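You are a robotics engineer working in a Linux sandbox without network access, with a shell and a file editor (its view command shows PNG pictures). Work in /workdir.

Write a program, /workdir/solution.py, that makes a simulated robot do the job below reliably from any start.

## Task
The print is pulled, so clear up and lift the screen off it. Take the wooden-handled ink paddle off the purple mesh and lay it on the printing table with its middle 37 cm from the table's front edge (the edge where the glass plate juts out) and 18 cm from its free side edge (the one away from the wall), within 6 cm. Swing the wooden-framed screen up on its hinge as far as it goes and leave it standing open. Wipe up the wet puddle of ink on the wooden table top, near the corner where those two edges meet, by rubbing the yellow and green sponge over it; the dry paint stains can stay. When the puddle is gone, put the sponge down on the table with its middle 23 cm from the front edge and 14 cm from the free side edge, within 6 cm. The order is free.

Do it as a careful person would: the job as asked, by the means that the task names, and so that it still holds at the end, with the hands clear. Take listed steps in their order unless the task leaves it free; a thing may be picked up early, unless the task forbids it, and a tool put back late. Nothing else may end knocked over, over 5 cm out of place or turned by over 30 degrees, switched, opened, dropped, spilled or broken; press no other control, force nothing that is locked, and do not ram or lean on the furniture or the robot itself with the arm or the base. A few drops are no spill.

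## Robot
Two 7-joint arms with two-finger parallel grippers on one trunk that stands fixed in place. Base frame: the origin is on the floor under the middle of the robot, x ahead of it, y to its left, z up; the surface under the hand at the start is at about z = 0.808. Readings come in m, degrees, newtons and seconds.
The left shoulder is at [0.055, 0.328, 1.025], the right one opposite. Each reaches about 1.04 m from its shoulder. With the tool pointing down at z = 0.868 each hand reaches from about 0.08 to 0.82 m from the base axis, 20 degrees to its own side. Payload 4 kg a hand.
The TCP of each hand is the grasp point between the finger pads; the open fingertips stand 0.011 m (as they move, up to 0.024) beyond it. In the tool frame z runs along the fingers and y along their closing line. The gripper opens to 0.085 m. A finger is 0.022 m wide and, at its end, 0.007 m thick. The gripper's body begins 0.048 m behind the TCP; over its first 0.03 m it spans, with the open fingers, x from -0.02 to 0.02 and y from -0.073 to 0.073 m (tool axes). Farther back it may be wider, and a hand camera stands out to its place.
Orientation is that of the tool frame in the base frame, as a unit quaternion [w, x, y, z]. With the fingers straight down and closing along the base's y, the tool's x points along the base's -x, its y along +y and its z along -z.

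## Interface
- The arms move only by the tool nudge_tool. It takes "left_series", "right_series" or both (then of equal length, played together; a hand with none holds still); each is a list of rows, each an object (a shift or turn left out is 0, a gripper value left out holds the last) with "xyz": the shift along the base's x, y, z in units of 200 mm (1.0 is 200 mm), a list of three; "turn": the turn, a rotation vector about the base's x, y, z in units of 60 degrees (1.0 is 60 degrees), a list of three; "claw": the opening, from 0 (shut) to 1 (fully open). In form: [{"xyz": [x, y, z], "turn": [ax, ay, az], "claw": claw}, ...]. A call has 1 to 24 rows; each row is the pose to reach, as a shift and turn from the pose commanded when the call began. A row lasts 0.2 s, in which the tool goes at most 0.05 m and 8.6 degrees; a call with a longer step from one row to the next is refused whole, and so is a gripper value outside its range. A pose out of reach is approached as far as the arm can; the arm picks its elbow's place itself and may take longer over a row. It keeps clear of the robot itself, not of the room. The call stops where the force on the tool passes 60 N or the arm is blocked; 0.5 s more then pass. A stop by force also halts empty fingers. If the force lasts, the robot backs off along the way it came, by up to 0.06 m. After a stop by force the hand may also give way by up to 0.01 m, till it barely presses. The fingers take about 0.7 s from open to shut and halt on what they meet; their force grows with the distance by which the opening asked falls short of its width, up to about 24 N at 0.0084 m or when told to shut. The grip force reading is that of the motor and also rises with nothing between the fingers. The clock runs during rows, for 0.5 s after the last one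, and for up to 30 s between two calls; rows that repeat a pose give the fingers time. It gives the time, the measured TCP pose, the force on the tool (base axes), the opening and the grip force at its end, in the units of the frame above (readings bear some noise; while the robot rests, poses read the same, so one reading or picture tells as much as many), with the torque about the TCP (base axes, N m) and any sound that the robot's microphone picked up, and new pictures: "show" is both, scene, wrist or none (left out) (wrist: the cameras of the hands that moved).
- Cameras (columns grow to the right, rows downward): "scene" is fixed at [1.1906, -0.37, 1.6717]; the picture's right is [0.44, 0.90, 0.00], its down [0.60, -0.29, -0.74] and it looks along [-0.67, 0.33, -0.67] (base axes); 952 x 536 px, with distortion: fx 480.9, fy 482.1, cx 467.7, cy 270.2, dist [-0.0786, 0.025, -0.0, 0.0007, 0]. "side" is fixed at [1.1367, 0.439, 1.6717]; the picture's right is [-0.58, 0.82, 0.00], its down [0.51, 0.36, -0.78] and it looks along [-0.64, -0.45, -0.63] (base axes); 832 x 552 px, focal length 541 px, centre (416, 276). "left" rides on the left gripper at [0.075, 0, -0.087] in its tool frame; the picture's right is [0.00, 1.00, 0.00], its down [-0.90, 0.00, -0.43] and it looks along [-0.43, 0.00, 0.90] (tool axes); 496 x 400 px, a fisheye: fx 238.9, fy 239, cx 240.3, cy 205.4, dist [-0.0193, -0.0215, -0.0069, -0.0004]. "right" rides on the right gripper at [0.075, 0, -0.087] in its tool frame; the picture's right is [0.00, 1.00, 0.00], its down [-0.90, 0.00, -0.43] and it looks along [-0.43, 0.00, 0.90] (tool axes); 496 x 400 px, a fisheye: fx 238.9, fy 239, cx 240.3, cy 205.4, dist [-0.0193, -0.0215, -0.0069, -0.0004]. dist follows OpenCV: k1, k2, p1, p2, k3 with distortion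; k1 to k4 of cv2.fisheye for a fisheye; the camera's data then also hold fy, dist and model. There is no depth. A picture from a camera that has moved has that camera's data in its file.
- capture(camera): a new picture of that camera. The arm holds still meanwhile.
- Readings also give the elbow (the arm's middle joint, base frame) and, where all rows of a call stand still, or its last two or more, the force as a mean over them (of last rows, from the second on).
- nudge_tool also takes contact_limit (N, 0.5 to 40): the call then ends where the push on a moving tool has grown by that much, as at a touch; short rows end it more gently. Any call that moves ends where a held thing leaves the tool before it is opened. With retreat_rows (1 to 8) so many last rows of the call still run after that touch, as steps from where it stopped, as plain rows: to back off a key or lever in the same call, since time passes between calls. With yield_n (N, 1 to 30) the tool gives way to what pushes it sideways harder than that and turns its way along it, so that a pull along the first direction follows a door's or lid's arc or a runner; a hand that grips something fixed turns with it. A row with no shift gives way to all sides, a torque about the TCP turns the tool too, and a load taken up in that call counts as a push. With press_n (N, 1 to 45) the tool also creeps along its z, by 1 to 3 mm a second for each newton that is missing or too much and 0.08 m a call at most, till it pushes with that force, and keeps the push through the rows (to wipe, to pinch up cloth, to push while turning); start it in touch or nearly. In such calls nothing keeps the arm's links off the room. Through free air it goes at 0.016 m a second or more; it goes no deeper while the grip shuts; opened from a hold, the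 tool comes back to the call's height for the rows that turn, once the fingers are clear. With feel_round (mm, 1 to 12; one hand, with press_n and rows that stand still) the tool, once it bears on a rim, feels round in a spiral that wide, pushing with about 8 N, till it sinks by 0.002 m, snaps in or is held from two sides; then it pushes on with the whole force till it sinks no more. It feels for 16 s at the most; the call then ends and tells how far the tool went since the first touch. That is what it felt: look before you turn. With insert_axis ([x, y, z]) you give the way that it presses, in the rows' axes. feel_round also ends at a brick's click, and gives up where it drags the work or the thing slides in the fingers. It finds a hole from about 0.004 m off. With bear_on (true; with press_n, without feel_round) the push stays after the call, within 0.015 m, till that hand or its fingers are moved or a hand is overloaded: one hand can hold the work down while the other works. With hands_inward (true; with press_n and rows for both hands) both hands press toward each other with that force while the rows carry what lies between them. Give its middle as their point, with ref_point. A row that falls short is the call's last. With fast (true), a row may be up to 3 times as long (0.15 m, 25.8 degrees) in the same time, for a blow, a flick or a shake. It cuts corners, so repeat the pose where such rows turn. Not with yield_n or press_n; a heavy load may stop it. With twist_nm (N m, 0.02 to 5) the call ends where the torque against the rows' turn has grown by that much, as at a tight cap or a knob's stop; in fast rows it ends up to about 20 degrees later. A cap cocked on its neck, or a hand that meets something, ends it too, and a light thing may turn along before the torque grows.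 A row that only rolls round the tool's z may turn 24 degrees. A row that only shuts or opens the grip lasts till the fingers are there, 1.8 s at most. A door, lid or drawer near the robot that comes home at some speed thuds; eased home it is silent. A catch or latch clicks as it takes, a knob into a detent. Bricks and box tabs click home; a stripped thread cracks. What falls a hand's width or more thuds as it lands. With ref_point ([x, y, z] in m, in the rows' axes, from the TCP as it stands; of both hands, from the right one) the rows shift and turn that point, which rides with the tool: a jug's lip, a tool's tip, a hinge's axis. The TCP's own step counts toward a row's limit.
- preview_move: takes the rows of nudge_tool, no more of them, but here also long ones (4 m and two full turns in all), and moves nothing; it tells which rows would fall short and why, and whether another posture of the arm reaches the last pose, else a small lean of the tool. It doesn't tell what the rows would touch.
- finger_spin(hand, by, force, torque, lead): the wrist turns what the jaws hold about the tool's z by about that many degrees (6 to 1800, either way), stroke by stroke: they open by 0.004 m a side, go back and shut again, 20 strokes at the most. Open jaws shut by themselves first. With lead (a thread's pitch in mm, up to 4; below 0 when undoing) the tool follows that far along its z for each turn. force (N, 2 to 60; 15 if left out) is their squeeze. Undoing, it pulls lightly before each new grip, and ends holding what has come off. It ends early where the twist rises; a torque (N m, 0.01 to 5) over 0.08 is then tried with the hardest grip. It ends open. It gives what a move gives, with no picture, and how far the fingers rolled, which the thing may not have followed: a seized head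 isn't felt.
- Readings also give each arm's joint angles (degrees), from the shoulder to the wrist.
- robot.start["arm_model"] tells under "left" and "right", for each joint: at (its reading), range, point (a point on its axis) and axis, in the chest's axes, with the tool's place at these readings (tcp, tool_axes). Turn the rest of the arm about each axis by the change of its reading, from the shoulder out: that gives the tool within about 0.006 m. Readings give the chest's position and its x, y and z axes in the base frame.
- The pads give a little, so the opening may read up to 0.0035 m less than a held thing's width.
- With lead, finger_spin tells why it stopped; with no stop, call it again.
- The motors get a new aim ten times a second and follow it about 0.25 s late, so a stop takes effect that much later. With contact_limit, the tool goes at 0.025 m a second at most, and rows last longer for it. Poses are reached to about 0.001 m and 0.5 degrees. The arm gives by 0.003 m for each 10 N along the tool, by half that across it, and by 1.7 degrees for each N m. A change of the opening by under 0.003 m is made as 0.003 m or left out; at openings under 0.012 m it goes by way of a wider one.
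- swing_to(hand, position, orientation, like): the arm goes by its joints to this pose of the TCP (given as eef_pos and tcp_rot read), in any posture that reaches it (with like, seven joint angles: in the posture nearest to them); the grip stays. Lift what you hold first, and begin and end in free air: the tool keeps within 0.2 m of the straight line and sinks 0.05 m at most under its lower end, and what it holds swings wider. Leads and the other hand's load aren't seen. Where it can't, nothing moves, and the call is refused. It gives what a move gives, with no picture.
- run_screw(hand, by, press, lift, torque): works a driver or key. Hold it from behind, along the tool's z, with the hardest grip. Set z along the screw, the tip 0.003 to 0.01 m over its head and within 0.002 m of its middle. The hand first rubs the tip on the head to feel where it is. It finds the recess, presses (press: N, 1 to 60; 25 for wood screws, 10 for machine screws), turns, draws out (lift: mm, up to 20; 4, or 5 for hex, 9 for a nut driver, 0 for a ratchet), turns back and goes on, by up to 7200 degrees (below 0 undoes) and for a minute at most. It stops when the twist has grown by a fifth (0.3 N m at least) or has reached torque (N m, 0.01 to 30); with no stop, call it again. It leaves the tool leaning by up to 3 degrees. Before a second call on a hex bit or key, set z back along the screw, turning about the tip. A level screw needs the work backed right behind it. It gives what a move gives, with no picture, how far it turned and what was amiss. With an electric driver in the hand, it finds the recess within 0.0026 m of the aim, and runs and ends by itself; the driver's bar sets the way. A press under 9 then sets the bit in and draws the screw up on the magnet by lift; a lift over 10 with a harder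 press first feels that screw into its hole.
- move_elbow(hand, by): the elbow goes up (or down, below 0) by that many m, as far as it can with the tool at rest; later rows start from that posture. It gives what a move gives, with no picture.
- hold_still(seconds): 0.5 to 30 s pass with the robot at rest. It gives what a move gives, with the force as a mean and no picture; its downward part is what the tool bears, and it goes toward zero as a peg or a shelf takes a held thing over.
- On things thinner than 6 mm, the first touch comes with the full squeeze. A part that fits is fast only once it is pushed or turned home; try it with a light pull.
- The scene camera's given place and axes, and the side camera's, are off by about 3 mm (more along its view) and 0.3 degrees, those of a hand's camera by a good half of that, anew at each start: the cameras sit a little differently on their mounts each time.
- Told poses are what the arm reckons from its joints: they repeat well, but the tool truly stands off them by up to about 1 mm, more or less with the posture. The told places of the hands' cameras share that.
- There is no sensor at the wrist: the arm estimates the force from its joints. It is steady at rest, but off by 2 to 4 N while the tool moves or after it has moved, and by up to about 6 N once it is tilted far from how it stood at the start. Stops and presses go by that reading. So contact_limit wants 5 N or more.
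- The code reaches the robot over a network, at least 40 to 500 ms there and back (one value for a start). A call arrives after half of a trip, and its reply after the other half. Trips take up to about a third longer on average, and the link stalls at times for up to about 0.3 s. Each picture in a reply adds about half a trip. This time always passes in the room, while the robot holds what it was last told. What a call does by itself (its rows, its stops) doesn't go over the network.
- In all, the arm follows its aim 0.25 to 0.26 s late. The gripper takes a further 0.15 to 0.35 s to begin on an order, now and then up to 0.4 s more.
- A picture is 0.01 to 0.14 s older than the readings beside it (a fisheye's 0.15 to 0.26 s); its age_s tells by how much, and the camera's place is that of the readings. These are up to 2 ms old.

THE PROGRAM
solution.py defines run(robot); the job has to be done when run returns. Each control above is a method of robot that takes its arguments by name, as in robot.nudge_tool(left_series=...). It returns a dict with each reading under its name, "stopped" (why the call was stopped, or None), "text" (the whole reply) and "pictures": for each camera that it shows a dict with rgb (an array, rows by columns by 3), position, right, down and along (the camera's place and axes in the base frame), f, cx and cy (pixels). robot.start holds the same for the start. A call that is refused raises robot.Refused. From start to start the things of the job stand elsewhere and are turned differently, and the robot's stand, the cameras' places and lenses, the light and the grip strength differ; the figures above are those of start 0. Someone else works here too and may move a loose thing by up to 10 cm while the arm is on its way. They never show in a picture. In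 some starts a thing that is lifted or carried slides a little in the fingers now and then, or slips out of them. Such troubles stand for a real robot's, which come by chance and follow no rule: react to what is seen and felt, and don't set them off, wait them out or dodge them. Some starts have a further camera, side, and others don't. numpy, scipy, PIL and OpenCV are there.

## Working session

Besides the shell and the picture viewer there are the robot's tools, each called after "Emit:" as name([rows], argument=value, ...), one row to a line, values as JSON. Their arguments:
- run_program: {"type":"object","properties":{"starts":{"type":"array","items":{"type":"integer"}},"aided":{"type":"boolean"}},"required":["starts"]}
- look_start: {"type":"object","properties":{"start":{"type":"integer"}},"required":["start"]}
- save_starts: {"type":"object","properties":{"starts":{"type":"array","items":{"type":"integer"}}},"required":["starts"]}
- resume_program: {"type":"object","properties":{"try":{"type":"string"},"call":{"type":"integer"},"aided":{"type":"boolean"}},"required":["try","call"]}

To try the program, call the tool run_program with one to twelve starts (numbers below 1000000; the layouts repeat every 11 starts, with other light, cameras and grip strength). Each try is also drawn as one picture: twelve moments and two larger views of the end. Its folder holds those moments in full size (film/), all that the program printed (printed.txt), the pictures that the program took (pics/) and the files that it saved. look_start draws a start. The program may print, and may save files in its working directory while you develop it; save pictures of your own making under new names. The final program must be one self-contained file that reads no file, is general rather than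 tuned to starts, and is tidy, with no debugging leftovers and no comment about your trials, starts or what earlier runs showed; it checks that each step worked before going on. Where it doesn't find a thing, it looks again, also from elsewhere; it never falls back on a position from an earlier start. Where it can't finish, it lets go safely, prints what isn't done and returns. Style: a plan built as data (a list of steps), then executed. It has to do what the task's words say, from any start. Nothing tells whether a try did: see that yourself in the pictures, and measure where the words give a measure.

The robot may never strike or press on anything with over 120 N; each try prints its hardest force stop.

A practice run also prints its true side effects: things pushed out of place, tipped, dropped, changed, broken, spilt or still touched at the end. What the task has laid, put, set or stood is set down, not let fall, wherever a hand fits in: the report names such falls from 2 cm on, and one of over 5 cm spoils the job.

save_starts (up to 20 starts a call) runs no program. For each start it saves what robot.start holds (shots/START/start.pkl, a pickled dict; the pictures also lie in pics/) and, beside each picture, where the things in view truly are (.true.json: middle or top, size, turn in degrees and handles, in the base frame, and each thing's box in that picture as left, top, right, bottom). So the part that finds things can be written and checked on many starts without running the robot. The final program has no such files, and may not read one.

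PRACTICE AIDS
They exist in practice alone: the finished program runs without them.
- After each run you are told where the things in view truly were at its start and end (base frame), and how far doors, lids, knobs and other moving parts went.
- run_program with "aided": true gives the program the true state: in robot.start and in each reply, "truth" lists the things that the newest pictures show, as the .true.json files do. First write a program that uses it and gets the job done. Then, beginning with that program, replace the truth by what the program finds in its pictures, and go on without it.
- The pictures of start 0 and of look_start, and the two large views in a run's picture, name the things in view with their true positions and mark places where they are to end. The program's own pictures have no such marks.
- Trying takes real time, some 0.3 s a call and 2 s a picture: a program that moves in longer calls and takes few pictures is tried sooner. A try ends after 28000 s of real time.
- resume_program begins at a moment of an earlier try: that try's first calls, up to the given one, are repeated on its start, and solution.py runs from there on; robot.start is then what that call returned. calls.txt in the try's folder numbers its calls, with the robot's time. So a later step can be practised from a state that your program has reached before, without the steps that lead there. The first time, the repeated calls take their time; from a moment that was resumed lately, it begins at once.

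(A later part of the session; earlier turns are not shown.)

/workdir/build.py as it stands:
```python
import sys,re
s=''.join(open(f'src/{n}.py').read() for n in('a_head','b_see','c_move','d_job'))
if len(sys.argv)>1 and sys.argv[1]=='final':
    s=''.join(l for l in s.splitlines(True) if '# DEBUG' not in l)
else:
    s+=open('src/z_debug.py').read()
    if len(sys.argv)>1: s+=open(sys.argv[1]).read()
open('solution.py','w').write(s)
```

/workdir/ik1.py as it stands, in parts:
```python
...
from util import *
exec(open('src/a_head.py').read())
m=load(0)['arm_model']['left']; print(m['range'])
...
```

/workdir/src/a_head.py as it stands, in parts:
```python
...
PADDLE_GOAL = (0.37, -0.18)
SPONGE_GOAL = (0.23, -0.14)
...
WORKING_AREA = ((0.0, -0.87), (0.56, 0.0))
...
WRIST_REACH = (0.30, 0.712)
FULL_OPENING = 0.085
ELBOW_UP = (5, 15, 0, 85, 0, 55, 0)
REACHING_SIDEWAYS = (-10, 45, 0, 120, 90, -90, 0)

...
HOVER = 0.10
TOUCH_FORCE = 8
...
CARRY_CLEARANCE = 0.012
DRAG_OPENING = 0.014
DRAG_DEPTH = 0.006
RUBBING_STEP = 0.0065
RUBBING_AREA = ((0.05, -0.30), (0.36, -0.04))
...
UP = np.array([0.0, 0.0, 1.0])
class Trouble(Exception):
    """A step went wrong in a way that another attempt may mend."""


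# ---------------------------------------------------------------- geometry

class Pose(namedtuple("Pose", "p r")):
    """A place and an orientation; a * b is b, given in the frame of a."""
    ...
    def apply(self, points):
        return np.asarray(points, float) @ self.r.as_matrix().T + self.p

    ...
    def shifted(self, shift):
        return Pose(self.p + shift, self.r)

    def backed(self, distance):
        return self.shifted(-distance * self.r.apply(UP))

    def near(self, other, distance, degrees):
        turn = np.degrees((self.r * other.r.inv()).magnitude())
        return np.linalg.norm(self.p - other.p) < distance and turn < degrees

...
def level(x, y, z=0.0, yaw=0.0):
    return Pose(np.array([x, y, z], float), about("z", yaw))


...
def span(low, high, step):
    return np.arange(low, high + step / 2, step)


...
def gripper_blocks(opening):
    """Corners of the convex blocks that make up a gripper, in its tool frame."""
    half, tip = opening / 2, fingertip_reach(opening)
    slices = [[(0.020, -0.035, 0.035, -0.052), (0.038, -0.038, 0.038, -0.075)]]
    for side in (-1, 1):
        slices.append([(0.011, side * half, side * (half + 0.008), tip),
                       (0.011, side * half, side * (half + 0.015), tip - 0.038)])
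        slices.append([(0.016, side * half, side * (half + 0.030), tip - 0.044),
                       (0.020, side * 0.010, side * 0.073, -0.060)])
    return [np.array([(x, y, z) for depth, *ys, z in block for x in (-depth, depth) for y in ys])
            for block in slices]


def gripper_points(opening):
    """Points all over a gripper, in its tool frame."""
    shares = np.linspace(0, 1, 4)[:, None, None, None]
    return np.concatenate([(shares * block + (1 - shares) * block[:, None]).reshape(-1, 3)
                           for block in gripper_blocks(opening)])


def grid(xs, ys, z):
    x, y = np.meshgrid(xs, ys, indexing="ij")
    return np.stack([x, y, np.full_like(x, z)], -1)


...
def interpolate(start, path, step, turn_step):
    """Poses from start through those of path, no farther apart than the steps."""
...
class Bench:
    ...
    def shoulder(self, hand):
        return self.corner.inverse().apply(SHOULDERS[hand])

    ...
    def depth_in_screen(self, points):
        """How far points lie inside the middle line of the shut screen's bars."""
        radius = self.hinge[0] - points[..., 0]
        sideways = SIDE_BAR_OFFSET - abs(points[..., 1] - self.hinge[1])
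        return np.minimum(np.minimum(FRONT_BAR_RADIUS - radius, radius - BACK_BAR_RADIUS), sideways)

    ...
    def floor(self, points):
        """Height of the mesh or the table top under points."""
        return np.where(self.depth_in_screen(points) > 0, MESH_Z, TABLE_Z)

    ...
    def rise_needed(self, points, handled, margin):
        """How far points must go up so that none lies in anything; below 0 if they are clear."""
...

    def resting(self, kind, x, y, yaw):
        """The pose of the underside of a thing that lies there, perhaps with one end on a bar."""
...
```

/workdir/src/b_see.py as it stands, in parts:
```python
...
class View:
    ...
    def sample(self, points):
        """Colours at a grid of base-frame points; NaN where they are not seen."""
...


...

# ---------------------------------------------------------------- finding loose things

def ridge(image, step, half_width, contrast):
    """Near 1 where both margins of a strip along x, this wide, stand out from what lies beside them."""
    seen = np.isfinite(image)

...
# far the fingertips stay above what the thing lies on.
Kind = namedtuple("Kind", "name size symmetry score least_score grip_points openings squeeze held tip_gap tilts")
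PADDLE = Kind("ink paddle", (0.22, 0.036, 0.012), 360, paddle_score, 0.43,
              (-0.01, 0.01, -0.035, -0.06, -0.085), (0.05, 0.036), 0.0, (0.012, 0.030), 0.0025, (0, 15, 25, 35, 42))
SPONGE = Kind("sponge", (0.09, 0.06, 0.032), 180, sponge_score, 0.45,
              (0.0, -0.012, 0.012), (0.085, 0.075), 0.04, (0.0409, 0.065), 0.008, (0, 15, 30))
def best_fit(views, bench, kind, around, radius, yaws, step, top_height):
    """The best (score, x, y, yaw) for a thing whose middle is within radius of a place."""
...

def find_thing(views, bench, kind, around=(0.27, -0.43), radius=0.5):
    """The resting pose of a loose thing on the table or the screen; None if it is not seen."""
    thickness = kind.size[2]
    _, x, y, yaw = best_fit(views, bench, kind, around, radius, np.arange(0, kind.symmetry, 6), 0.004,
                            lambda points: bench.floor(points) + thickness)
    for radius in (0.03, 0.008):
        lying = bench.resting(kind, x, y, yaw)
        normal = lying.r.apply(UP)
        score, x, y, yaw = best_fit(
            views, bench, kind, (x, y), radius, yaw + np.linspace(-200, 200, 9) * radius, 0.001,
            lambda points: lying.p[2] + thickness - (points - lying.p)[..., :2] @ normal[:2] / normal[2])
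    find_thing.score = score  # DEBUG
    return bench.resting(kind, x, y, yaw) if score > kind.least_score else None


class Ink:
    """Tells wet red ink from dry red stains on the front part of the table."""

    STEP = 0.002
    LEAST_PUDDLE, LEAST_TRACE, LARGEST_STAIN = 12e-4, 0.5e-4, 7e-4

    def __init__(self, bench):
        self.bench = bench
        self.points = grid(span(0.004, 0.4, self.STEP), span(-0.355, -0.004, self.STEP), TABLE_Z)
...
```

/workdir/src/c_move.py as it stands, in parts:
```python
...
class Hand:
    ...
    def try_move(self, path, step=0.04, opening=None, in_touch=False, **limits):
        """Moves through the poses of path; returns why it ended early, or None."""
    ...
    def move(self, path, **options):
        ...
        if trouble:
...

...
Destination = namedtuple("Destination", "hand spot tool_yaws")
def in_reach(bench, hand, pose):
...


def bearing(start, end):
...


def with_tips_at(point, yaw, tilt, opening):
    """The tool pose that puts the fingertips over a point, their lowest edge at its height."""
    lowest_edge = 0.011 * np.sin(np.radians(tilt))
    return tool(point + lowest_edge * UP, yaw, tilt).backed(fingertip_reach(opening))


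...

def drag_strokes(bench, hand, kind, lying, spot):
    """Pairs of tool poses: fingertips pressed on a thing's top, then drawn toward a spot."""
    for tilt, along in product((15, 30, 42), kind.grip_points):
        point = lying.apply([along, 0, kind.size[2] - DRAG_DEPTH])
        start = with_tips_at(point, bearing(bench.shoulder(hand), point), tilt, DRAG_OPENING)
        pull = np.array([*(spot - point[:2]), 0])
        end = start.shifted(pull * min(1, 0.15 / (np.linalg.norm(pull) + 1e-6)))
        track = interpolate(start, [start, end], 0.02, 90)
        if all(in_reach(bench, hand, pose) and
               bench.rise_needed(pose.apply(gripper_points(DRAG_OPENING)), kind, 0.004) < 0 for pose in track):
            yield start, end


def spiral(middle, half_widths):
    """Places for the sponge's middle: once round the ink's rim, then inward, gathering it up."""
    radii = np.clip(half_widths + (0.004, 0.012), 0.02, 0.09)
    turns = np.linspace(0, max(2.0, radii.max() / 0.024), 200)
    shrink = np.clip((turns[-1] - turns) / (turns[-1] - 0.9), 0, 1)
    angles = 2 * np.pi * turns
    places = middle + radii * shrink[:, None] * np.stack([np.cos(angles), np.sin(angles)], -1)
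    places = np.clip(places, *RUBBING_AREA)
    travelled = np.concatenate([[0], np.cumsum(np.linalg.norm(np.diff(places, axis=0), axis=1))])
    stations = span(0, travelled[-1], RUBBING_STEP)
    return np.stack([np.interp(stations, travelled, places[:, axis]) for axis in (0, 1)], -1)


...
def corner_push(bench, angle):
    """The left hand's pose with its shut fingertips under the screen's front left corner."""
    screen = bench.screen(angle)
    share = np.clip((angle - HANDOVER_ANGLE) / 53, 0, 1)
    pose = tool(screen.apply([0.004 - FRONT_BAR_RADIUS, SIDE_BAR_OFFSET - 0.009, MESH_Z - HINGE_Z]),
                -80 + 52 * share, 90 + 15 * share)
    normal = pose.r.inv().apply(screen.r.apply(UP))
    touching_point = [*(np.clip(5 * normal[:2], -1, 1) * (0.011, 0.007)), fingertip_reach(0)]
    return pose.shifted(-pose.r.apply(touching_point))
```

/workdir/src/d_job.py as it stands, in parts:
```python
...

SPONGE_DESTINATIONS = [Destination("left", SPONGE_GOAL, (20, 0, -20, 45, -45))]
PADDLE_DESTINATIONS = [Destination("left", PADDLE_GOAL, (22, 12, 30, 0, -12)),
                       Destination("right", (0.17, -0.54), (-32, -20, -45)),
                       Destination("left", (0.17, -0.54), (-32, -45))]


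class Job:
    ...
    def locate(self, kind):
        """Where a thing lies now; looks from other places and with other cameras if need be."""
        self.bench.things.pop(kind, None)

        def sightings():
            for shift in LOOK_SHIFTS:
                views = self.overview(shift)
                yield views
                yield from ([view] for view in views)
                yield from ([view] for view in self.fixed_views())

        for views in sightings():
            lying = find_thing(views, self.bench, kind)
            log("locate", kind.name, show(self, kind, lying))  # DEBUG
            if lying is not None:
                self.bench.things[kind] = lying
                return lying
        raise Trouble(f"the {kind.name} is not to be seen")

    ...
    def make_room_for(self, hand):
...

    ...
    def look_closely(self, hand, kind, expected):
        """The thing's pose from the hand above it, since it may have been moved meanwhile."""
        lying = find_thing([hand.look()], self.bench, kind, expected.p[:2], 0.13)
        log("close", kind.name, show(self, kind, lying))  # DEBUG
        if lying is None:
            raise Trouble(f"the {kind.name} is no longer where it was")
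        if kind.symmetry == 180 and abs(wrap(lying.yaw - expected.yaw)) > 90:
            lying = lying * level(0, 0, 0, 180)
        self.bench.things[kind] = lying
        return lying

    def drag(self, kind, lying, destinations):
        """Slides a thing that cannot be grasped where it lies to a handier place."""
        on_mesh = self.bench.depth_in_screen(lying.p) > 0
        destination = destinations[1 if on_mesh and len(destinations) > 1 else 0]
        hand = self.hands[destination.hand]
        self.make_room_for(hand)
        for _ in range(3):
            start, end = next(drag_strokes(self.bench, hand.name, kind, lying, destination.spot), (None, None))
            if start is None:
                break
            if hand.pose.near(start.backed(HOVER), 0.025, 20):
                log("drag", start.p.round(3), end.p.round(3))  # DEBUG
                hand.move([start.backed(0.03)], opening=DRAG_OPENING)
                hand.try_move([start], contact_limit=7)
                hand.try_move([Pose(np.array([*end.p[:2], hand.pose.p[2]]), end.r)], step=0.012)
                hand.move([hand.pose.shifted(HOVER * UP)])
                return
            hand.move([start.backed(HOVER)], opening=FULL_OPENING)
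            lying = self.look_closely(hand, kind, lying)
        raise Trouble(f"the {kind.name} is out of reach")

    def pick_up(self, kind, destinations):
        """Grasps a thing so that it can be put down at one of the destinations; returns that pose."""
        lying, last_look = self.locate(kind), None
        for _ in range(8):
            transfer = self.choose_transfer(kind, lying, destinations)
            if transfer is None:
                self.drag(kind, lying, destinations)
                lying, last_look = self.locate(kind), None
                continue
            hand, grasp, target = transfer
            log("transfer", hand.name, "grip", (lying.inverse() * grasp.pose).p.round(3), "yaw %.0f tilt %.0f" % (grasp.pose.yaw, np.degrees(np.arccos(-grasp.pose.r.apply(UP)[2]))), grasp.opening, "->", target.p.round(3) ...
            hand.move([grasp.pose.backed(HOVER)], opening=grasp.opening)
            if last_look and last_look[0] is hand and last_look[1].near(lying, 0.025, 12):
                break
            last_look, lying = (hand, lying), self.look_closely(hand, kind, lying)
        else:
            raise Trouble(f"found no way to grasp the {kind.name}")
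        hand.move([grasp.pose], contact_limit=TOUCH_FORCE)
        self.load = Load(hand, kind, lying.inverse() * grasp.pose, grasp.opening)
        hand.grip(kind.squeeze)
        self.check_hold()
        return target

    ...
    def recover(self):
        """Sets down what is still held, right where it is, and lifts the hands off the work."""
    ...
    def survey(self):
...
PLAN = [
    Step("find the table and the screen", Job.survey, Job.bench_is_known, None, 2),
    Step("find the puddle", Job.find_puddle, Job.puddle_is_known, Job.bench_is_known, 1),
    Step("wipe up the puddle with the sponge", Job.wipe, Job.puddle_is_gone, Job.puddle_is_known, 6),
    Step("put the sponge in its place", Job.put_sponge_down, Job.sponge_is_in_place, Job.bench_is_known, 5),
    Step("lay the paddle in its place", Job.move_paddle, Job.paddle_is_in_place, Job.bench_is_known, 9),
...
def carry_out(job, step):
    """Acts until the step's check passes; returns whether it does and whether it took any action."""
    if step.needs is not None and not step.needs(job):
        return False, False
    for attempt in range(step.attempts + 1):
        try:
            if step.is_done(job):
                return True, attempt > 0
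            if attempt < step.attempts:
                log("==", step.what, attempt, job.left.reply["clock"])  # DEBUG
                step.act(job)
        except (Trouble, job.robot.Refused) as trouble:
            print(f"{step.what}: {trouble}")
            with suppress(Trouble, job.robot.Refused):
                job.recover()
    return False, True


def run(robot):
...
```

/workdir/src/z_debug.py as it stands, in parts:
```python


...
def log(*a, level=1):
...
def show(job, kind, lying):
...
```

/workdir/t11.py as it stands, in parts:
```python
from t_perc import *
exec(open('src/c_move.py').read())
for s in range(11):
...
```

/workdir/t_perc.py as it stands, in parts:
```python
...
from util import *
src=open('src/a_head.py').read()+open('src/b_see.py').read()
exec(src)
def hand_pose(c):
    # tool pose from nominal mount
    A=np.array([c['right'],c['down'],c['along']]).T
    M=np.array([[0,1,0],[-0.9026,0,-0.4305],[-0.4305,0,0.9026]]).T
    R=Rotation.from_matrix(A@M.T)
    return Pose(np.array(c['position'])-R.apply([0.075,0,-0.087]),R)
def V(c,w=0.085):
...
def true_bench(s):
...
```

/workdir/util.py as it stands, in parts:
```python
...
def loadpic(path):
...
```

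```bash
cd /workdir && for r in 010_start0 011_start2 011_start8 011_start9; do echo == $r; grep -n -B5 -A5 -E "left the tool|held thing" runs/$r/log.txt | cut -c1-200 | head -40; done
```

```text
== 010_start0
68-close ink paddle table [ 0.167 -0.538  0.81 ] base [ 0.5952 -0.2181] yaw 148.1 pitch 0 score 0.49
69-transfer left grip [ 0.016 -0.     0.029] yaw -32 tilt 15 0.05 -> [ 0.37 -0.18  0.8 ] -158
70-left move [ 0.131 -0.516  0.936] F [-0.1  1.3  1.1] w 0.0504 0.1 [ 45  53  -9  45  12  68 -20] None 
71-left move [ 0.153 -0.529  0.839] F [-0.6  1.6  0.3] w 0.0504 0.1 [ 45  62  -7  44  12  60 -21] None 
72-left grip 0.0 0.02 23.8 F [-0.6  1.5  0.8]
73:left move [ 0.297 -0.283  0.846] F [ 0.2 -0.2  0. ] w 0.0 19.0 [ 28  59   2  49   8  60 -37] stopped in row 22 (left hand): the held thing left the tool; the commanded pose is now the measured one 
74-left grip 0.05 0.0504 0.1 F [ 0.2  0.2 -0.5]
75-left move [ 0.286 -0.284  0.945] F [-0.4  1.3  0.5] w 0.0504 0.1 [ 28  53   2  43   7  72 -35] None 
76-left move [ 0.03 -0.17  1.08] F [0.4 0.4 0.3] w 0.0853 0.1 [ 35   3   1 103  16  55 -41] None 
77-right move [ 0.06  -0.619  1.12 ] F [-0.1  0.7 -0.5] w 0.0853 0.1 [ -9  -1 -14  99   2  57  -6] None 
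78-locate ink paddle table [ 0.302 -0.303  0.8  ] base [0.73   0.0169] yaw -178.1 pitch 0 score 0.43
--
84-close ink paddle table [ 0.302 -0.305  0.8  ] base [0.73   0.0146] yaw -177.0 pitch 0 score 0.56
85-transfer left grip [0.016 0.    0.029] yaw 3 tilt 15 0.05 -> [ 0.37 -0.18  0.8 ] -158
86-left move [ 0.259 -0.308  0.926] F [-1.5  0.6 -0.2] w 0.05 0.1 [ 31  51   1  51   8  66 -36] None 
87-left move [ 0.286 -0.306  0.829] F [0.2 0.3 1.5] w 0.05 0.0 [ 30  60   1  51   8  57 -36] None 
88-left grip 0.0 0.02 23.9 F [0.  0.4 1.4]
89:left move [ 0.323 -0.244  0.84 ] F [-0.8 -0.1  0.2] w 0.0 19.4 [ 25  61   4  46   6  61 -39] stopped in row 7 (left hand): the held thing left the tool; the commanded pose is now the measured one 
90-left grip 0.05 0.0504 0.0 F [-0.7  0.4  0.4]
91-left move [ 0.313 -0.245  0.939] F [0.9 1.3 1. ] w 0.0504 0.0 [ 25  56   4  39   6  73 -37] None 
92-left move [ 0.03 -0.17  1.08] F [-0.9  0.2  0.3] w 0.0853 0.1 [ 35   2   1 103  17  54 -41] None 
93-right move [ 0.061 -0.62   1.12 ] F [ 0.6 -0.7 -1.4] w 0.0853 0.1 [ -8  -1 -13  99   2  57  -6] None 
94-locate ink paddle table [ 0.314 -0.279  0.8  ] base [0.7424 0.0415] yaw -174.0 pitch 0 score 0.34
== 011_start2
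51-transfer left grip [0.024 0.    0.029] yaw 9 tilt 35 0.05 -> [ 0.37 -0.18  0.8 ] -158
52-left move [ 0.065 -0.617  0.922] F [-1.8 -0.6 -1.9] w 0.0505 0.1 [ 60  62 -12  37  45  75 -83] None 
53-left move [ 0.122 -0.608  0.838] F [-1.6 -0.1 -1.4] w 0.0505 0.1 [ 56  71 -10  33  45  68 -81] None 
54-left grip 0.0 0.02 39.3 F [-1.2  1.3  1.4]
55-left move [ 0.284 -0.306  0.883] F [-2.   0.1 -0.5] w 0.02 39.3 [ 27  54 -10  62  47  48 -76] None 
56:left move [ 0.317 -0.247  0.843] F [-0.2  1.1  1. ] w 0.0 31.8 [ 21  59 -10  60  48  46 -75] stopped in row 5 (left hand): the held thing left the tool; the commanded pose is now the measured one 
57-left grip 0.05 0.0497 0.0 F [-0.1  1.2  1.1]
58-left move [ 0.295 -0.256  0.935] F [-0.9 -0.7 -2.1] w 0.0497 0.0 [ 22  50 -12  60  44  53 -70] None 
59-left move [ 0.03 -0.17  1.08] F [-2.   0.6  0. ] w 0.0853 0.1 [ -4   7 -30  99  18  53 -33] None 
60-left swing [ 30   6   9 100  10  52 -26] None
61-right move [ 0.06 -0.62  1.12] F [-1.1  1.1  0.6] w 0.0853 0.0 [ 17   6   6  92   5  58 -14] None 
== 011_start8
61-close ink paddle table [ 0.151 -0.549  0.81 ] base [ 0.5834 -0.1813] yaw 110.6 pitch 0 score 0.46
62-transfer left grip [-0.004 -0.     0.029] yaw -69 tilt 15 0.05 -> [ 0.37 -0.18  0.8 ] -158
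63-left move [ 0.143 -0.529  0.936] F [ 1.6  0.1 -0.4] w 0.05 0.1 [ 34  53 -18  47   9  68  24] None 
64-left move [ 0.153 -0.553  0.839] F [ 0.  -0.5  0.7] w 0.05 0.1 [ 36  61 -17  47  10  59  23] None 
65-left grip 0.0 0.02 21.9 F [-0.6 -0.4  0.6]
66:left move [ 0.187 -0.495  0.884] F [-0.9 -1.9  1. ] w 0.0 18.8 [ 32  55 -14  52   8  59  13] stopped in row 7 (left hand): the held thing left the tool; the commanded pose is now the measured one 
67-left grip 0.05 0.0508 0.1 F [-0.8 -1.7  0.8]
68-left move [ 0.181 -0.486  0.982] F [-0.5 -1.2  0.2] w 0.0505 0.1 [ 32  50 -14  44   7  72  14] None 
69-left move [ 0.03 -0.17  1.08] F [-0.2 -0.3  0.3] w 0.0853 0.0 [ 27   0   1 106  14  52 -32] None 
70-right move [ 0.06  -0.619  1.12 ] F [ 0.6 -0.9  0.1] w 0.0853 0.1 [ -6   1 -20  98   7  58 -17] None 
71-locate ink paddle table [ 0.179 -0.505  0.81 ] base [ 0.6114 -0.1365] yaw 127.9 pitch 0 score 0.52
== 011_start9
393-close ink paddle table [ 0.171 -0.54   0.81 ] base [ 0.7028 -0.1199] yaw 147.4 pitch 0 score 0.73
394-transfer left grip [0.024 0.    0.029] yaw -33 tilt 35 0.05 -> [ 0.37 -0.18  0.8 ] -158
395-left move [ 0.102 -0.496  0.92 ] F [ 0.4 -0.7 -2.1] w 0.0499 0.0 [ 32  39  -6  85  15  21 -16] None 
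396-left move [ 0.15  -0.527  0.839] F [ 0.   0.4 -1.8] w 0.0499 0.0 [ 33  52  -4  75  16  18 -16] None 
397-left grip 0.0 0.02 34.5 F [ 0.1  0.3 -1.7]
398:left move [ 0.286 -0.292  0.851] F [-1.  -1.2 -0.7] w 0.0 27.5 [ 26  56  13  64   9  29 -34] stopped in row 21 (left hand): the held thing left the tool; the commanded pose is now the measured one
399-left grip 0.05 0.0505 0.0 F [-1.1 -0.7 -2. ]
400-left move [ 0.264 -0.295  0.944] F [-0.2 -1.1 -1.8] w 0.0505 0.0 [ 27  47  13  64   9  38 -32] None 
401-left move [ 0.029 -0.17   1.08 ] F [-0.3 -0.7 -2. ] w 0.0853 0.0 [ 17  10   6  94   5  51 -14] None 
402-right move [ 0.061 -0.619  1.12 ] F [-0.9 -0.3 -1.2] w 0.0853 0.0 [ 19  15   2  80   8  61 -20] None 
403-locate ink paddle table [ 0.285 -0.313  0.8  ] base [0.817  0.1071] yaw 178.5 pitch 0 score 0.65
```

```bash
cd /workdir && python - <<'E'
s=open('src/c_move.py').read()
a=s.index('def drag_strokes'); b=s.index('def spiral')
s=s[:a]+'''def drag_strokes(bench, hand, kind, lying, spot):
    """Pairs of tool poses: fingertips pressed on a thing's top, then drawn toward a spot.

    They press behind the middle, so that the pull does not tip the thing over.
    """
    thickness, outward = kind.size[2], bearing(bench.shoulder(hand), lying.p)
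    pull = level(0, 0, 0, bearing(lying.p, spot))
    length = min(np.linalg.norm(spot - lying.p[:2]), LONGEST_DRAG)
    for tilt, along in product(DRAG_TILTS, kind.grip_points):
        touch = lying.apply([along, 0, thickness - DRAG_DEPTH]) - pull.apply([thickness / 2, 0, 0])
        tips = level(*touch, outward).apply([FINGER_HALF_WIDTH * np.cos(np.radians(tilt)), 0, 0])
        start = with_tips_at(tips, outward, tilt, 0)
        end = start.shifted(pull.apply([length, 0, 0]))
        if all(in_reach(bench, hand, pose) and bench.rise_needed(pose.apply(gripper_points(0)), kind, 0.004) < 0
               for pose in interpolate(start, [start, end], 0.02, 90)):
            yield start, end


'''+s[b:]
s=s.replace("lowest_edge = 0.011 * np.sin","lowest_edge = FINGER_HALF_WIDTH * np.sin")
s=s.replace("* (0.011, 0.007))","* (FINGER_HALF_WIDTH, 0.007))")
open('src/c_move.py','w').write(s)

s=open('src/a_head.py').read()
s=s.replace('''DRAG_OPENING = 0.014
DRAG_DEPTH = 0.006
''','''DRAG_TILTS = (15, 30, 42, 52, 62)
DRAG_DEPTH = 0.006
LONGEST_DRAG = 0.14
''')
s=s.replace('''FULL_OPENING = 0.085
''','''FULL_OPENING = 0.085
FINGER_HALF_WIDTH = 0.011
''')
s=s.replace("[(0.011, side * half, side * (half + 0.008), tip),\n                       (0.011, side","[(FINGER_HALF_WIDTH, side * half, side * (half + 0.008), tip),\n                       (FINGER_HALF_WIDTH, side")
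s=s.replace('''    """A step went wrong in a way that another attempt may mend."""
''','''    """A step went wrong in a way that another attempt may mend."""


class DeadEnd(Trouble):
    """A step cannot go on as things stand."""
''')
open('src/a_head.py','w').write(s)

s=open('src/b_see.py').read()
a=s.index('def find_thing'); b=s.index('class Ink')
s=s[:a]+'''def find_thing(views, bench, kind, near=None):
    """The resting pose of a loose thing, anywhere or near a place; None if it is not seen."""
    thickness = kind.size[2]
    around, radius = (np.mean(WORKING_AREA, axis=0), 0.5) if near is None else (near, 0.13)
    _, x, y, yaw = best_fit(views, bench, kind, around, radius, np.arange(0, kind.symmetry, 6), 0.004,
                            lambda points: bench.floor(points) + thickness)
    for radius in (0.03, 0.008):
        lying = bench.resting(kind, x, y, yaw)
        normal = lying.r.apply(UP)
        score, x, y, yaw = best_fit(
            views, bench, kind, (x, y), radius, yaw + np.linspace(-200, 200, 9) * radius, 0.001,
            lambda points: lying.p[2] + thickness - (points - lying.p)[..., :2] @ normal[:2] / normal[2])
    find_thing.score = score  # DEBUG
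    return bench.resting(kind, x, y, yaw) if score > (SURE_FIT if near is None else FAIR_FIT) else None


'''+s[b:]
s=s.replace("symmetry score least_score grip_points","symmetry score grip_points")
s=s.replace("paddle_score, 0.43,","paddle_score,").replace("sponge_score, 0.45,","sponge_score,")
s=s.replace('''# ---------------------------------------------------------------- finding loose things
''','''# ---------------------------------------------------------------- finding loose things

SURE_FIT, FAIR_FIT = 0.5, 0.4

''')
open('src/b_see.py','w').write(s)

s=open('src/d_job.py').read()
s=s.replace("kind, expected.p[:2], 0.13)","kind, near=expected.p[:2])")
s=s.replace('raise Trouble(f"the {kind.name} is not to be seen")','raise DeadEnd(f"the {kind.name} is not to be seen")')
s=s.replace('raise Trouble(f"the {kind.name} is out of reach")','raise DeadEnd(f"the {kind.name} is out of reach")')
s=s.replace('''                hand.move([start.backed(0.03)], opening=DRAG_OPENING)
                hand.try_move([start], contact_limit=7)
                hand.try_move([Pose(np.array([*end.p[:2], hand.pose.p[2]]), end.r)], step=0.012)
                hand.move([hand.pose.shifted(HOVER * UP)])
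''','''                hand.move([start.shifted(0.04 * UP), start.shifted(0.02 * UP)], step=0.02, opening=0)
                hand.try_move([start], contact_limit=TOUCH_FORCE)
                higher = max(hand.pose.p[2] - 0.002 - start.p[2], 0) * UP
                hand.try_move([start.shifted(higher), end.shifted(higher)], step=0.012)
                hand.move([hand.pose.shifted(HOVER * UP)])
''')
s=s.replace('''            with suppress(Trouble, job.robot.Refused):
                job.recover()
    return False, True''','''            with suppress(Trouble, job.robot.Refused):
                job.recover()
            if isinstance(trouble, DeadEnd):
                break
    return False, True''')
open('src/d_job.py','w').write(s)
E
grep -n "hover\|HOVER" src/d_job.py
cat > h_drag.py <<'E'


def run(robot):
    job = Job(robot)
    job.survey()
    for kind, dests in ((SPONGE, SPONGE_DESTINATIONS), (PADDLE, PADDLE_DESTINATIONS)):
        try:
            lying = job.locate(kind)
            print("before", kind.name, show(job, kind, lying))
            job.drag(kind, lying, dests)
            print("after ", kind.name, show(job, kind, job.locate(kind)))
        except Trouble as t:
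            print(kind.name, t)
E
python build.py h_drag.py
```

```text
93:                if hand.can_follow([grasp.backed(HOVER), grasp, grasp.shifted(0.05 * UP), release]):
118:            if hand.pose.near(start.backed(HOVER), 0.025, 20):
124:                hand.move([hand.pose.shifted(HOVER * UP)])
126:            hand.move([start.backed(HOVER)], opening=FULL_OPENING)
141:            hand.move([grasp.pose.backed(HOVER)], opening=grasp.opening)
```

Emit:
run_program(starts=[7,9,10,3])

```text
start 7: the program ran to its end; ended at 55 s after 26 calls; force stops 0; side effects: screen was not taken as far as it goes; picture: runs/012_start7/film.png
truly, at the start (base frame, m): ink paddle middle [0.736, -0.251, 0.816], turned -109.0 degrees; left side of the printing table top [0.71, 0.19, 0.8], turned -90.0 degrees; printing screen middle [0.769, -0.253, 0.825], turned to -0.0 degrees (shut 0.0, open 68.0); sponge middle [0.807, 0.103, 0.816]; black shirt panel middle [0.654, -0.306, 0.805], its own corners [[0.39, -0.106, 0.805], [0.386, -0.504, 0.805], [0.919, -0.478, 0.805], [0.919, -0.141, 0.805]], 100% lying open
truly, at the end (base frame, m): ink paddle middle [0.65, -0.17, 0.816], turned -102.0 degrees; left side of the printing table top [0.71, 0.19, 0.8], turned -90.0 degrees; printing screen middle [0.769, -0.253, 0.825], turned to -0.0 degrees (shut 0.0, open 68.0); sponge middle [0.724, 0.216, 0.816]; black shirt panel middle [0.654, -0.306, 0.805], its own corners [[0.39, -0.106, 0.805], [0.386, -0.504, 0.805], [0.919, -0.478, 0.805], [0.919, -0.141, 0.805]], 100% lying open
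truly, parts that move: printing screen turns from 0 (shut) to 68 (open) degrees: -0 at the start, -0 to -0 on the way, -0 at the end
before sponge table [ 0.326 -0.269  0.8  ] base [0.8068 0.1046] yaw 85.8 pitch 0 score 0.99
after  sponge table [ 0.244 -0.156  0.8  ] base [0.7247 0.2173] yaw 83.2 pitch 0 score 0.97
before ink paddle table [ 0.253 -0.621  0.81 ] base [ 0.7359 -0.2477] yaw -109.3 pitch 0 score 0.72
after  ink paddle table [ 0.167 -0.54   0.81 ] base [ 0.6491 -0.167 ] yaw -102.6 pitch 0 score 0.72

start 9: the program ran to its end; ended at 58 s after 26 calls; force stops 0; side effects: screen was not taken as far as it goes; sponge was laid on the spill, not wiped over it; picture: runs/012_start9/film.png
truly, at the start (base frame, m): ink paddle middle [0.868, -0.17, 0.816], turned -147.0 degrees; left side of the printing table top [0.76, 0.24, 0.8], turned -90.0 degrees; printing screen middle [0.819, -0.203, 0.825], turned to -0.0 degrees (shut 0.0, open 68.0); sponge middle [0.871, 0.338, 0.816]
truly, at the end (base frame, m): ink paddle middle [0.733, -0.13, 0.816], turned -147.0 degrees; left side of the printing table top [0.76, 0.24, 0.8], turned -90.0 degrees; printing screen middle [0.819, -0.203, 0.825], turned to -0.0 degrees (shut 0.0, open 68.0); sponge middle [0.763, 0.281, 0.816]; black shirt panel middle [0.704, -0.256, 0.805], its own corners [[0.44, -0.056, 0.805], [0.436, -0.454, 0.805], [0.969, -0.428, 0.805], [0.969, -0.091, 0.805]], 100% lying open
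truly, parts that move: printing screen turns from 0 (shut) to 68 (open) degrees: -0 at the start, -0 to -0 on the way, -0 at the end
before sponge table [ 0.336 -0.081  0.8  ] base [0.8683 0.3392] yaw 89.6 pitch 0 score 0.98
after  sponge table [ 0.231 -0.139  0.8  ] base [0.7627 0.2808] yaw 85.5 pitch 0 score 0.94
before ink paddle table [ 0.335 -0.588  0.81 ] base [ 0.8669 -0.1681] yaw -148.5 pitch 0 score 0.73
after  ink paddle table [ 0.202 -0.547  0.81 ] base [ 0.7337 -0.1272] yaw -148.5 pitch 0 score 0.76

start 10: the program ran to its end; ended at 58 s after 26 calls; force stops 0; side effects: screen was not taken as far as it goes; sponge was laid on the spill, not wiped over it; picture: runs/012_start10/film.png
truly, at the start (base frame, m): ink paddle middle [0.682, -0.149, 0.816], turned 63.0 degrees; left side of the printing table top [0.76, 0.19, 0.8], turned -90.0 degrees; printing screen middle [0.819, -0.253, 0.825], turned to -0.0 degrees (shut 0.0, open 68.0); sponge middle [0.948, 0.19, 0.816]
truly, at the end (base frame, m): ink paddle middle [0.695, -0.177, 0.816], turned 63.0 degrees; left side of the printing table top [0.76, 0.19, 0.8], turned -90.0 degrees; printing screen middle [0.819, -0.253, 0.825], turned to -0.0 degrees (shut 0.0, open 68.0); sponge middle [0.811, 0.218, 0.816]; black shirt panel middle [0.704, -0.306, 0.805], its own corners [[0.44, -0.106, 0.805], [0.436, -0.504, 0.805], [0.969, -0.478, 0.805], [0.969, -0.141, 0.805]], 100% lying open
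truly, parts that move: printing screen turns from 0 (shut) to 68 (open) degrees: -0 at the start, -0 to -0 on the way, -0 at the end
before sponge table [ 0.417 -0.179  0.8  ] base [0.9481 0.1874] yaw 71.3 pitch 0 score 0.86
after  sponge table [ 0.278 -0.15   0.8  ] base [0.8092 0.2164] yaw 71.8 pitch 0 score 0.89
before ink paddle table [ 0.152 -0.513  0.81 ] base [ 0.682  -0.1452] yaw 62.8 pitch 0 score 0.75
after  ink paddle table [ 0.165 -0.541  0.81 ] base [ 0.6942 -0.1741] yaw 63.1 pitch 0 score 0.75

start 3: the program ran to its end; ended at 55 s after 26 calls; force stops 0; side effects: screen was not taken as far as it goes; sponge was laid on the spill, not wiped over it; picture: runs/012_start3/film.png
truly, at the start (base frame, m): ink paddle middle [0.807, -0.195, 0.816], turned -121.0 degrees; left side of the printing table top [0.76, 0.19, 0.8], turned -90.0 degrees; printing screen middle [0.819, -0.253, 0.825], turned to -0.0 degrees (shut 0.0, open 68.0); sponge middle [0.759, 0.14, 0.816]
truly, at the end (base frame, m): ink paddle middle [0.698, -0.172, 0.816], turned -126.0 degrees; left side of the printing table top [0.76, 0.19, 0.8], turned -90.0 degrees; printing screen middle [0.819, -0.253, 0.825], turned to -0.0 degrees (shut 0.0, open 68.0); sponge middle [0.758, 0.229, 0.816]; black shirt panel middle [0.704, -0.306, 0.805], its own corners [[0.44, -0.106, 0.805], [0.436, -0.504, 0.805], [0.969, -0.478, 0.805], [0.969, -0.141, 0.805]], 100% lying open
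truly, parts that move: printing screen turns from 0 (shut) to 68 (open) degrees: -0 at the start, -0 to -0 on the way, -0 at the end
before sponge table [ 0.226 -0.228  0.8  ] base [0.7585 0.1396] yaw 61.1 pitch 0 score 0.99
after  sponge table [ 0.226 -0.141  0.8  ] base [0.7581 0.2273] yaw 63.7 pitch 0 score 0.98
before ink paddle table [ 0.274 -0.561  0.81 ] base [ 0.8061 -0.193 ] yaw -121.5 pitch 0 score 0.75
after  ink paddle table [ 0.166 -0.539  0.81 ] base [ 0.6982 -0.1709] yaw -126.8 pitch 0 score 0.74
```

```bash
cd /workdir && grep -H "^puddle" runs/010_start0/log.txt runs/011_start*/log.txt | cut -c1-160; cat runs/011_start3/log.txt | sed -n 14,56p | cut -c1-170
```

```text
runs/010_start0/log.txt:puddle 97.28 (array([ 0.107, -0.203]), array([0.053, 0.062]))
runs/011_start1/log.txt:puddle 101.0 (array([ 0.108, -0.205]), array([0.052, 0.068]))
runs/011_start10/log.txt:puddle 99.36 (array([ 0.108, -0.203]), array([0.052, 0.064]))
runs/011_start2/log.txt:puddle 91.16 (array([ 0.109, -0.202]), array([0.051, 0.063]))
runs/011_start3/log.txt:puddle 105.52 (array([ 0.11, -0.2 ]), array([0.052, 0.069]))
runs/011_start4/log.txt:puddle 101.60000000000001 (array([ 0.109, -0.204]), array([0.053, 0.067]))
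runs/011_start5/log.txt:puddle 102.76 (array([ 0.108, -0.201]), array([0.054, 0.064]))
runs/011_start6/log.txt:puddle 100.32000000000001 (array([ 0.109, -0.203]), array([0.053, 0.066]))
runs/011_start7/log.txt:puddle 99.32000000000001 (array([ 0.107, -0.203]), array([0.051, 0.066]))
runs/011_start8/log.txt:puddle 92.28 (array([ 0.107, -0.2  ]), array([0.049, 0.063]))
runs/011_start9/log.txt:puddle 106.2 (array([ 0.109, -0.202]), array([0.055, 0.065]))
close sponge table [ 0.229 -0.227  0.8  ] base [0.7598 0.1397] yaw 60.5 pitch 0 score 1.00
drag [ 0.223 -0.226  0.852] [ 0.224 -0.138  0.852]
left move [ 0.215 -0.224  0.881] F [-2.6 -2.3  2.3] w 0.0144 0.1 [13 53 -5 56  6 56 -3] None 
left move [ 0.223 -0.226  0.854] F [-4.5 -0.3  5.4] w 0.0144 0.1 [13 56 -5 55  5 55 -3] None 
left move [ 0.225 -0.14   0.854] F [-2.8 -3.4  3. ] w 0.0144 0.0 [ 4 53 -7 60  4 52  5] None 
left move [ 0.224 -0.138  0.952] F [-2.  -2.3  1.5] w 0.0144 0.1 [ 4 48 -7 52  4 65  5] None 
left move [ 0.029 -0.169  1.08 ] F [-2.3  0.9 -0.8] w 0.0852 0.1 [ 17  12  -2  92  10  52 -24] None 
right move [ 0.06 -0.62  1.12] F [1.2 0.4 1.3] w 0.0852 0.0 [ 15  13   5  83   4  59 -12] None 
locate sponge table [ 0.232 -0.144  0.8  ] base [0.7635 0.2233] yaw 60.1 pitch 0 score 0.99
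right move [-0.15 -0.76  1.12] F [ 0.5 -0.7  1.1] w 0.0852 0.1 [ 1  1 12 92 -1 87 12] None 
transfer left grip [-0.006  0.     0.032] yaw 60 tilt 15 0.085 -> [ 0.23 -0.14  0.8 ] 20
left move [ 0.217 -0.171  0.928] F [-1.5 -2.4 -1. ] w 0.0852 0.0 [ 20  60  12  31   3  86 -75] None 
close sponge table [ 0.233 -0.142  0.8  ] base [0.7645 0.225 ] yaw 60.1 pitch 0 score 0.99
transfer left grip [-0.006  0.     0.032] yaw 60 tilt 15 0.085 -> [ 0.23 -0.14  0.8 ] 20
left move [ 0.217 -0.169  0.929] F [-2.2 -1.6  0.4] w 0.0852 0.0 [ 20  60  13  31   4  85 -75] None 
left move [ 0.23  -0.148  0.832] F [-1.5 -1.5  2.1] w 0.0852 0.0 [ 19  65  12  39   4  72 -75] None 
left grip 0.04 0.0416 7.7 F [-1.5 -2.1  4.4]
left move [ 0.161 -0.199  0.845] F [-2.1 -0.7  0.9] w 0.0412 5.5 [ 13  48  -6  75  12  44 -24] None 
left move [ 0.161 -0.2    0.835] F [-1.1 -0.5  5.8] w 0.0416 7.6 [ 13  48  -6  75  12  43 -24] None 
left move [ 0.071 -0.136  0.835] F [-0.2  0.9  3.1] w 0.0416 6.9 [  8  38  -6  99  14  30 -24] None 
left move [ 0.084 -0.274  0.834] F [-4.7  0.5  5.2] w 0.0416 8.2 [ 25  43  -2  86  14  39 -36] None 
left move [ 0.153 -0.175  0.835] F [-0.8 -2.6  4.3] w 0.0416 7.6 [ 11  47  -6  79  12  40 -22] None 
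left move [ 0.063 -0.195  0.834] F [-2.   1.9  3.8] w 0.0416 7.6 [ 17  38  -4  97  14  32 -31] None 
left move [ 0.134 -0.193  0.834] F [-0.4 -4.2  4.3] w 0.0416 7.0 [ 13  45  -5  82  12  39 -25] None 
left move [ 0.107 -0.197  0.835] F [-0.3 -1.9  3.9] w 0.0416 7.7 [ 15  42  -4  88  12  36 -26] None 
left move [ 0.106 -0.199  0.835] F [1.6 1.5 5.2] w 0.0416 7.2 [ 16  42  -4  88  12  36 -27] None 
left move [ 0.265 -0.083  0.846] F [-1.8 -0.5  0.8] w 0.0412 6.1 [ -6  61 -19  47  12  59  18] None 
right move [ 0.11 -0.48  1.  ] F [-0.1  1.5 -1.7] w 0.0852 0.1 [ -4  43  -8  68 -42  72 103] None 
ink left 4.0 (array([ 0.113, -0.234]), array([0.013, 0.011]))
left move [ 0.128 -0.234  0.845] F [-4.3 -1.2  0.2] w 0.0412 6.1 [ 18  45  -5  80  13  42 -29] None 
left move [ 0.128 -0.234  0.835] F [-1.9 -0.6  6.7] w 0.0416 7.8 [ 18  46  -5  80  13  41 -30] None 
left move [ 0.12  -0.225  0.835] F [-0.1 -2.6  4.6] w 0.0416 7.6 [ 17  44  -4  84  13  38 -29] None 
left move [ 0.107 -0.235  0.834] F [-3.8 -0.4  4.9] w 0.0416 7.5 [ 19  44  -4  85  13  38 -31] None 
left move [ 0.264 -0.082  0.846] F [-3.3 -1.3  0.7] w 0.0412 5.7 [ -6  61 -19  47  12  60  19] None 
right move [ 0.11 -0.48  1.  ] F [ 0.5  0.1 -1. ] w 0.0852 0.1 [ -4  43  -8  69 -42  72 103] None 
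ink left 0.0 False
== put the sponge in its place 0 114.2
left move [ 0.226 -0.143  0.845] F [-0.9  1.4  0.4] w 0.0412 6.0 [ 11  56  -2  57  11  56 -37] None 
left move [ 0.225 -0.142  0.836] F [-3.  -0.8  5.4] w 0.0416 7.1 [ 11  55  -2  59  11  53 -38] None 
left grip 0.085 0.0852 0.0 F [-2.5 -2.6  1.8]
left move [ 0.214 -0.146  0.933] F [-1.1  0.5  0.9] w 0.0852 0.0 [ 12  49  -2  54  10  65 -36] None 
left move [ 0.029 -0.17   1.08 ] F [-1.9  0.6  0.5] w 0.0852 0.1 [ 13  12  -8  92  13  53 -26] None 
right move [ 0.06  -0.621  1.12 ] F [ 1.  -0.3  0.9] w 0.0852 0.1 [28 13 22 84 -2 59 -7] None 
```

```bash
cd /workdir && cat > t12.py <<'E'
from t_perc import *
rows=[]
for s in (7,9,10,3):
    b=true_bench(s); pts=b.corner.apply(grid(span(-0.02,0.5,0.0012),span(-0.38,0.02,0.0012),0.8))
    fs=[f for f in sorted(glob.glob(f'runs/012_start{s}/pics/*_left.png')) if loadpic(f)['position'][2]>1.1]
    rows.append(np.vstack([np.nan_to_num(V(loadpic(f)).sample(pts)).astype('u1')[::-1,::-1] for f in (fs[0],fs[-1])]))
cv2.imwrite('o.png',np.hstack(rows)[...,::-1])
E
python t12.py
```

```text
(no output)
```

View /workdir/o.png

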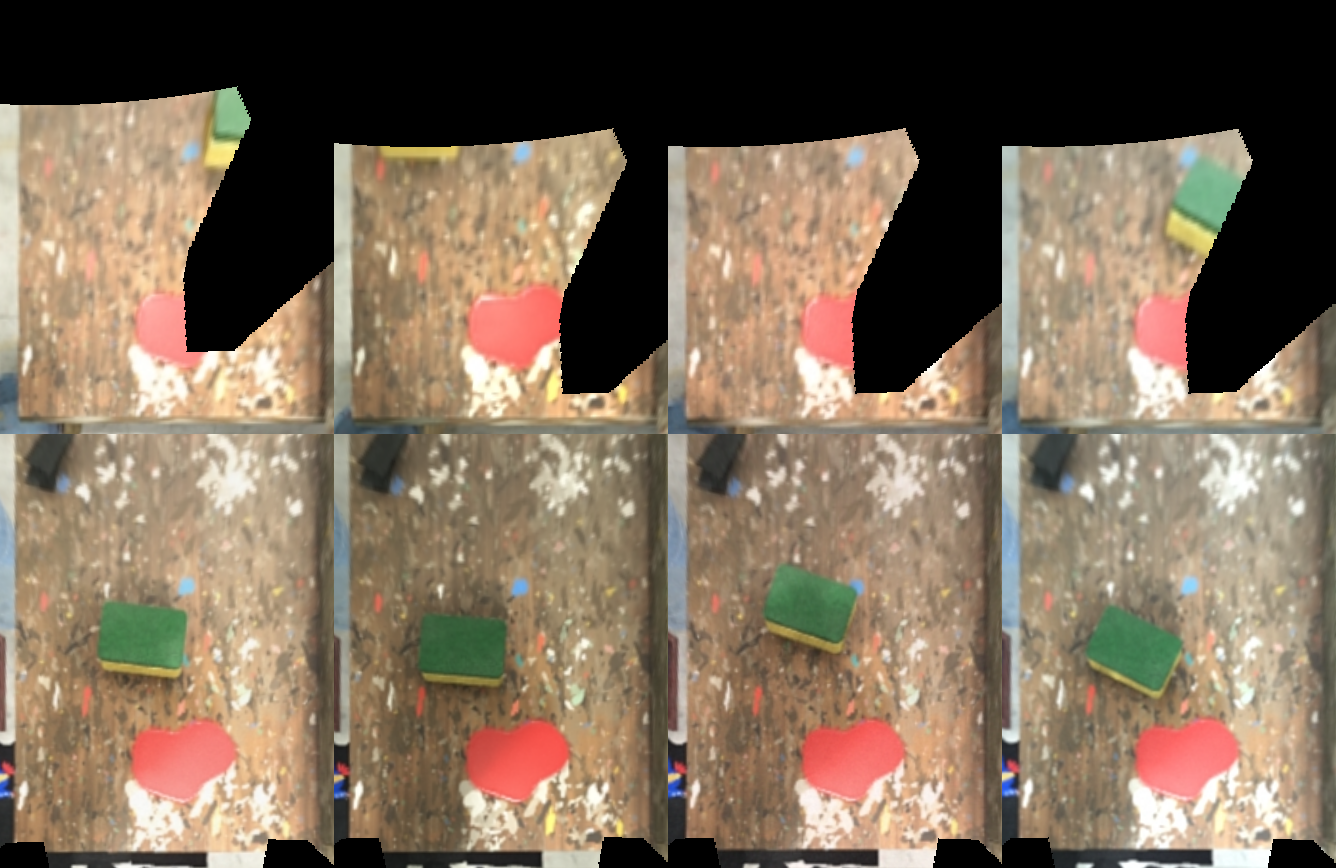

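```bash
cd /workdir && python - <<'E'
s=open('src/d_job.py').read()
s=s.replace('''SPONGE_DESTINATIONS = [Destination("left", SPONGE_GOAL, (20, 0, -20, 45, -45))]
PADDLE_DESTINATIONS = [Destination("left", PADDLE_GOAL, (22, 12, 30, 0, -12)),
                       Destination("right", (0.17, -0.54), (-32, -20, -45)),
                       Destination("left", (0.17, -0.54), (-32, -45))]
''','''# Places where things are easy to grasp; the paddle goes by the one on the mesh if no single grasp will do.
HANDY_ON_MESH = (0.17, -0.54)
HANDY_ON_TABLE = {SPONGE: (0.20, -0.10), PADDLE: PADDLE_GOAL}

SPONGE_DESTINATIONS = [Destination("left", SPONGE_GOAL, (20, 0, -20, 45, -45))]
PADDLE_DESTINATIONS = [Destination("left", PADDLE_GOAL, (22, 12, 30, 0, -12)),
                       Destination("right", HANDY_ON_MESH, (-32, -20, -45)),
                       Destination("left", HANDY_ON_MESH, (-32, -45))]
''')
a=s.index('    def drag(self'); b=s.index('    def pick_up')
s=s[:a]+'''    def drag(self, kind, lying):
        """Slides a thing that cannot be grasped where it lies toward a handier place."""
        on_mesh = self.bench.depth_in_screen(lying.p) > 0
        hand, spot = (self.right, HANDY_ON_MESH) if on_mesh else (self.left, HANDY_ON_TABLE[kind])
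        self.make_room_for(hand)
        for _ in range(4):
            start, end = next(drag_strokes(self.bench, hand.name, kind, lying, spot), (None, None))
            if start is None or start.near(end, 0.015, 1):
                break
            if hand.pose.near(start.backed(HOVER), 0.025, 20):
                log("drag", start.p.round(3), end.p.round(3))  # DEBUG
                hand.move([start.shifted(0.04 * UP), start.shifted(0.02 * UP)], step=0.02, opening=0)
                hand.try_move([start], contact_limit=TOUCH_FORCE)
                higher = max(hand.pose.p[2] - 0.002 - start.p[2], 0) * UP
                hand.try_move([start.shifted(higher), end.shifted(higher)], step=0.012)
                hand.move([hand.pose.shifted(HOVER * UP)])
                return
            hand.move([start.backed(HOVER)], opening=FULL_OPENING)
            lying = self.look_closely(hand, kind, lying)
        raise DeadEnd(f"the {kind.name} is out of reach")

'''+s[b:]
s=s.replace("self.drag(kind, lying, destinations)","self.drag(kind, lying)")
s=s.replace('''    """Acts until the step's check passes; returns whether it does and whether it took any action."""''','''    """Acts until the step's check passes; returns whether it does and whether that is new."""''')
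s=s.replace("    return False, True\n","    return False, False\n")
s=s.replace('''    for _ in range(3):
        results = [carry_out(job, step) for step in PLAN]
        if not any(acted for _, acted in results):
            break
''','''    for _ in range(4):
        results = [carry_out(job, step) for step in PLAN]
        if not any(new for _, new in results):
            break
''')
s=s.replace('''def run(robot):
    job''','''def run(robot):
    """Goes through the plan, and again until a whole pass finds nothing more that it can do."""
    job''')
open('src/d_job.py','w').write(s)
E
python build.py && python -c "import solution" && rm -f log.txt
```

```text
(no output)
```

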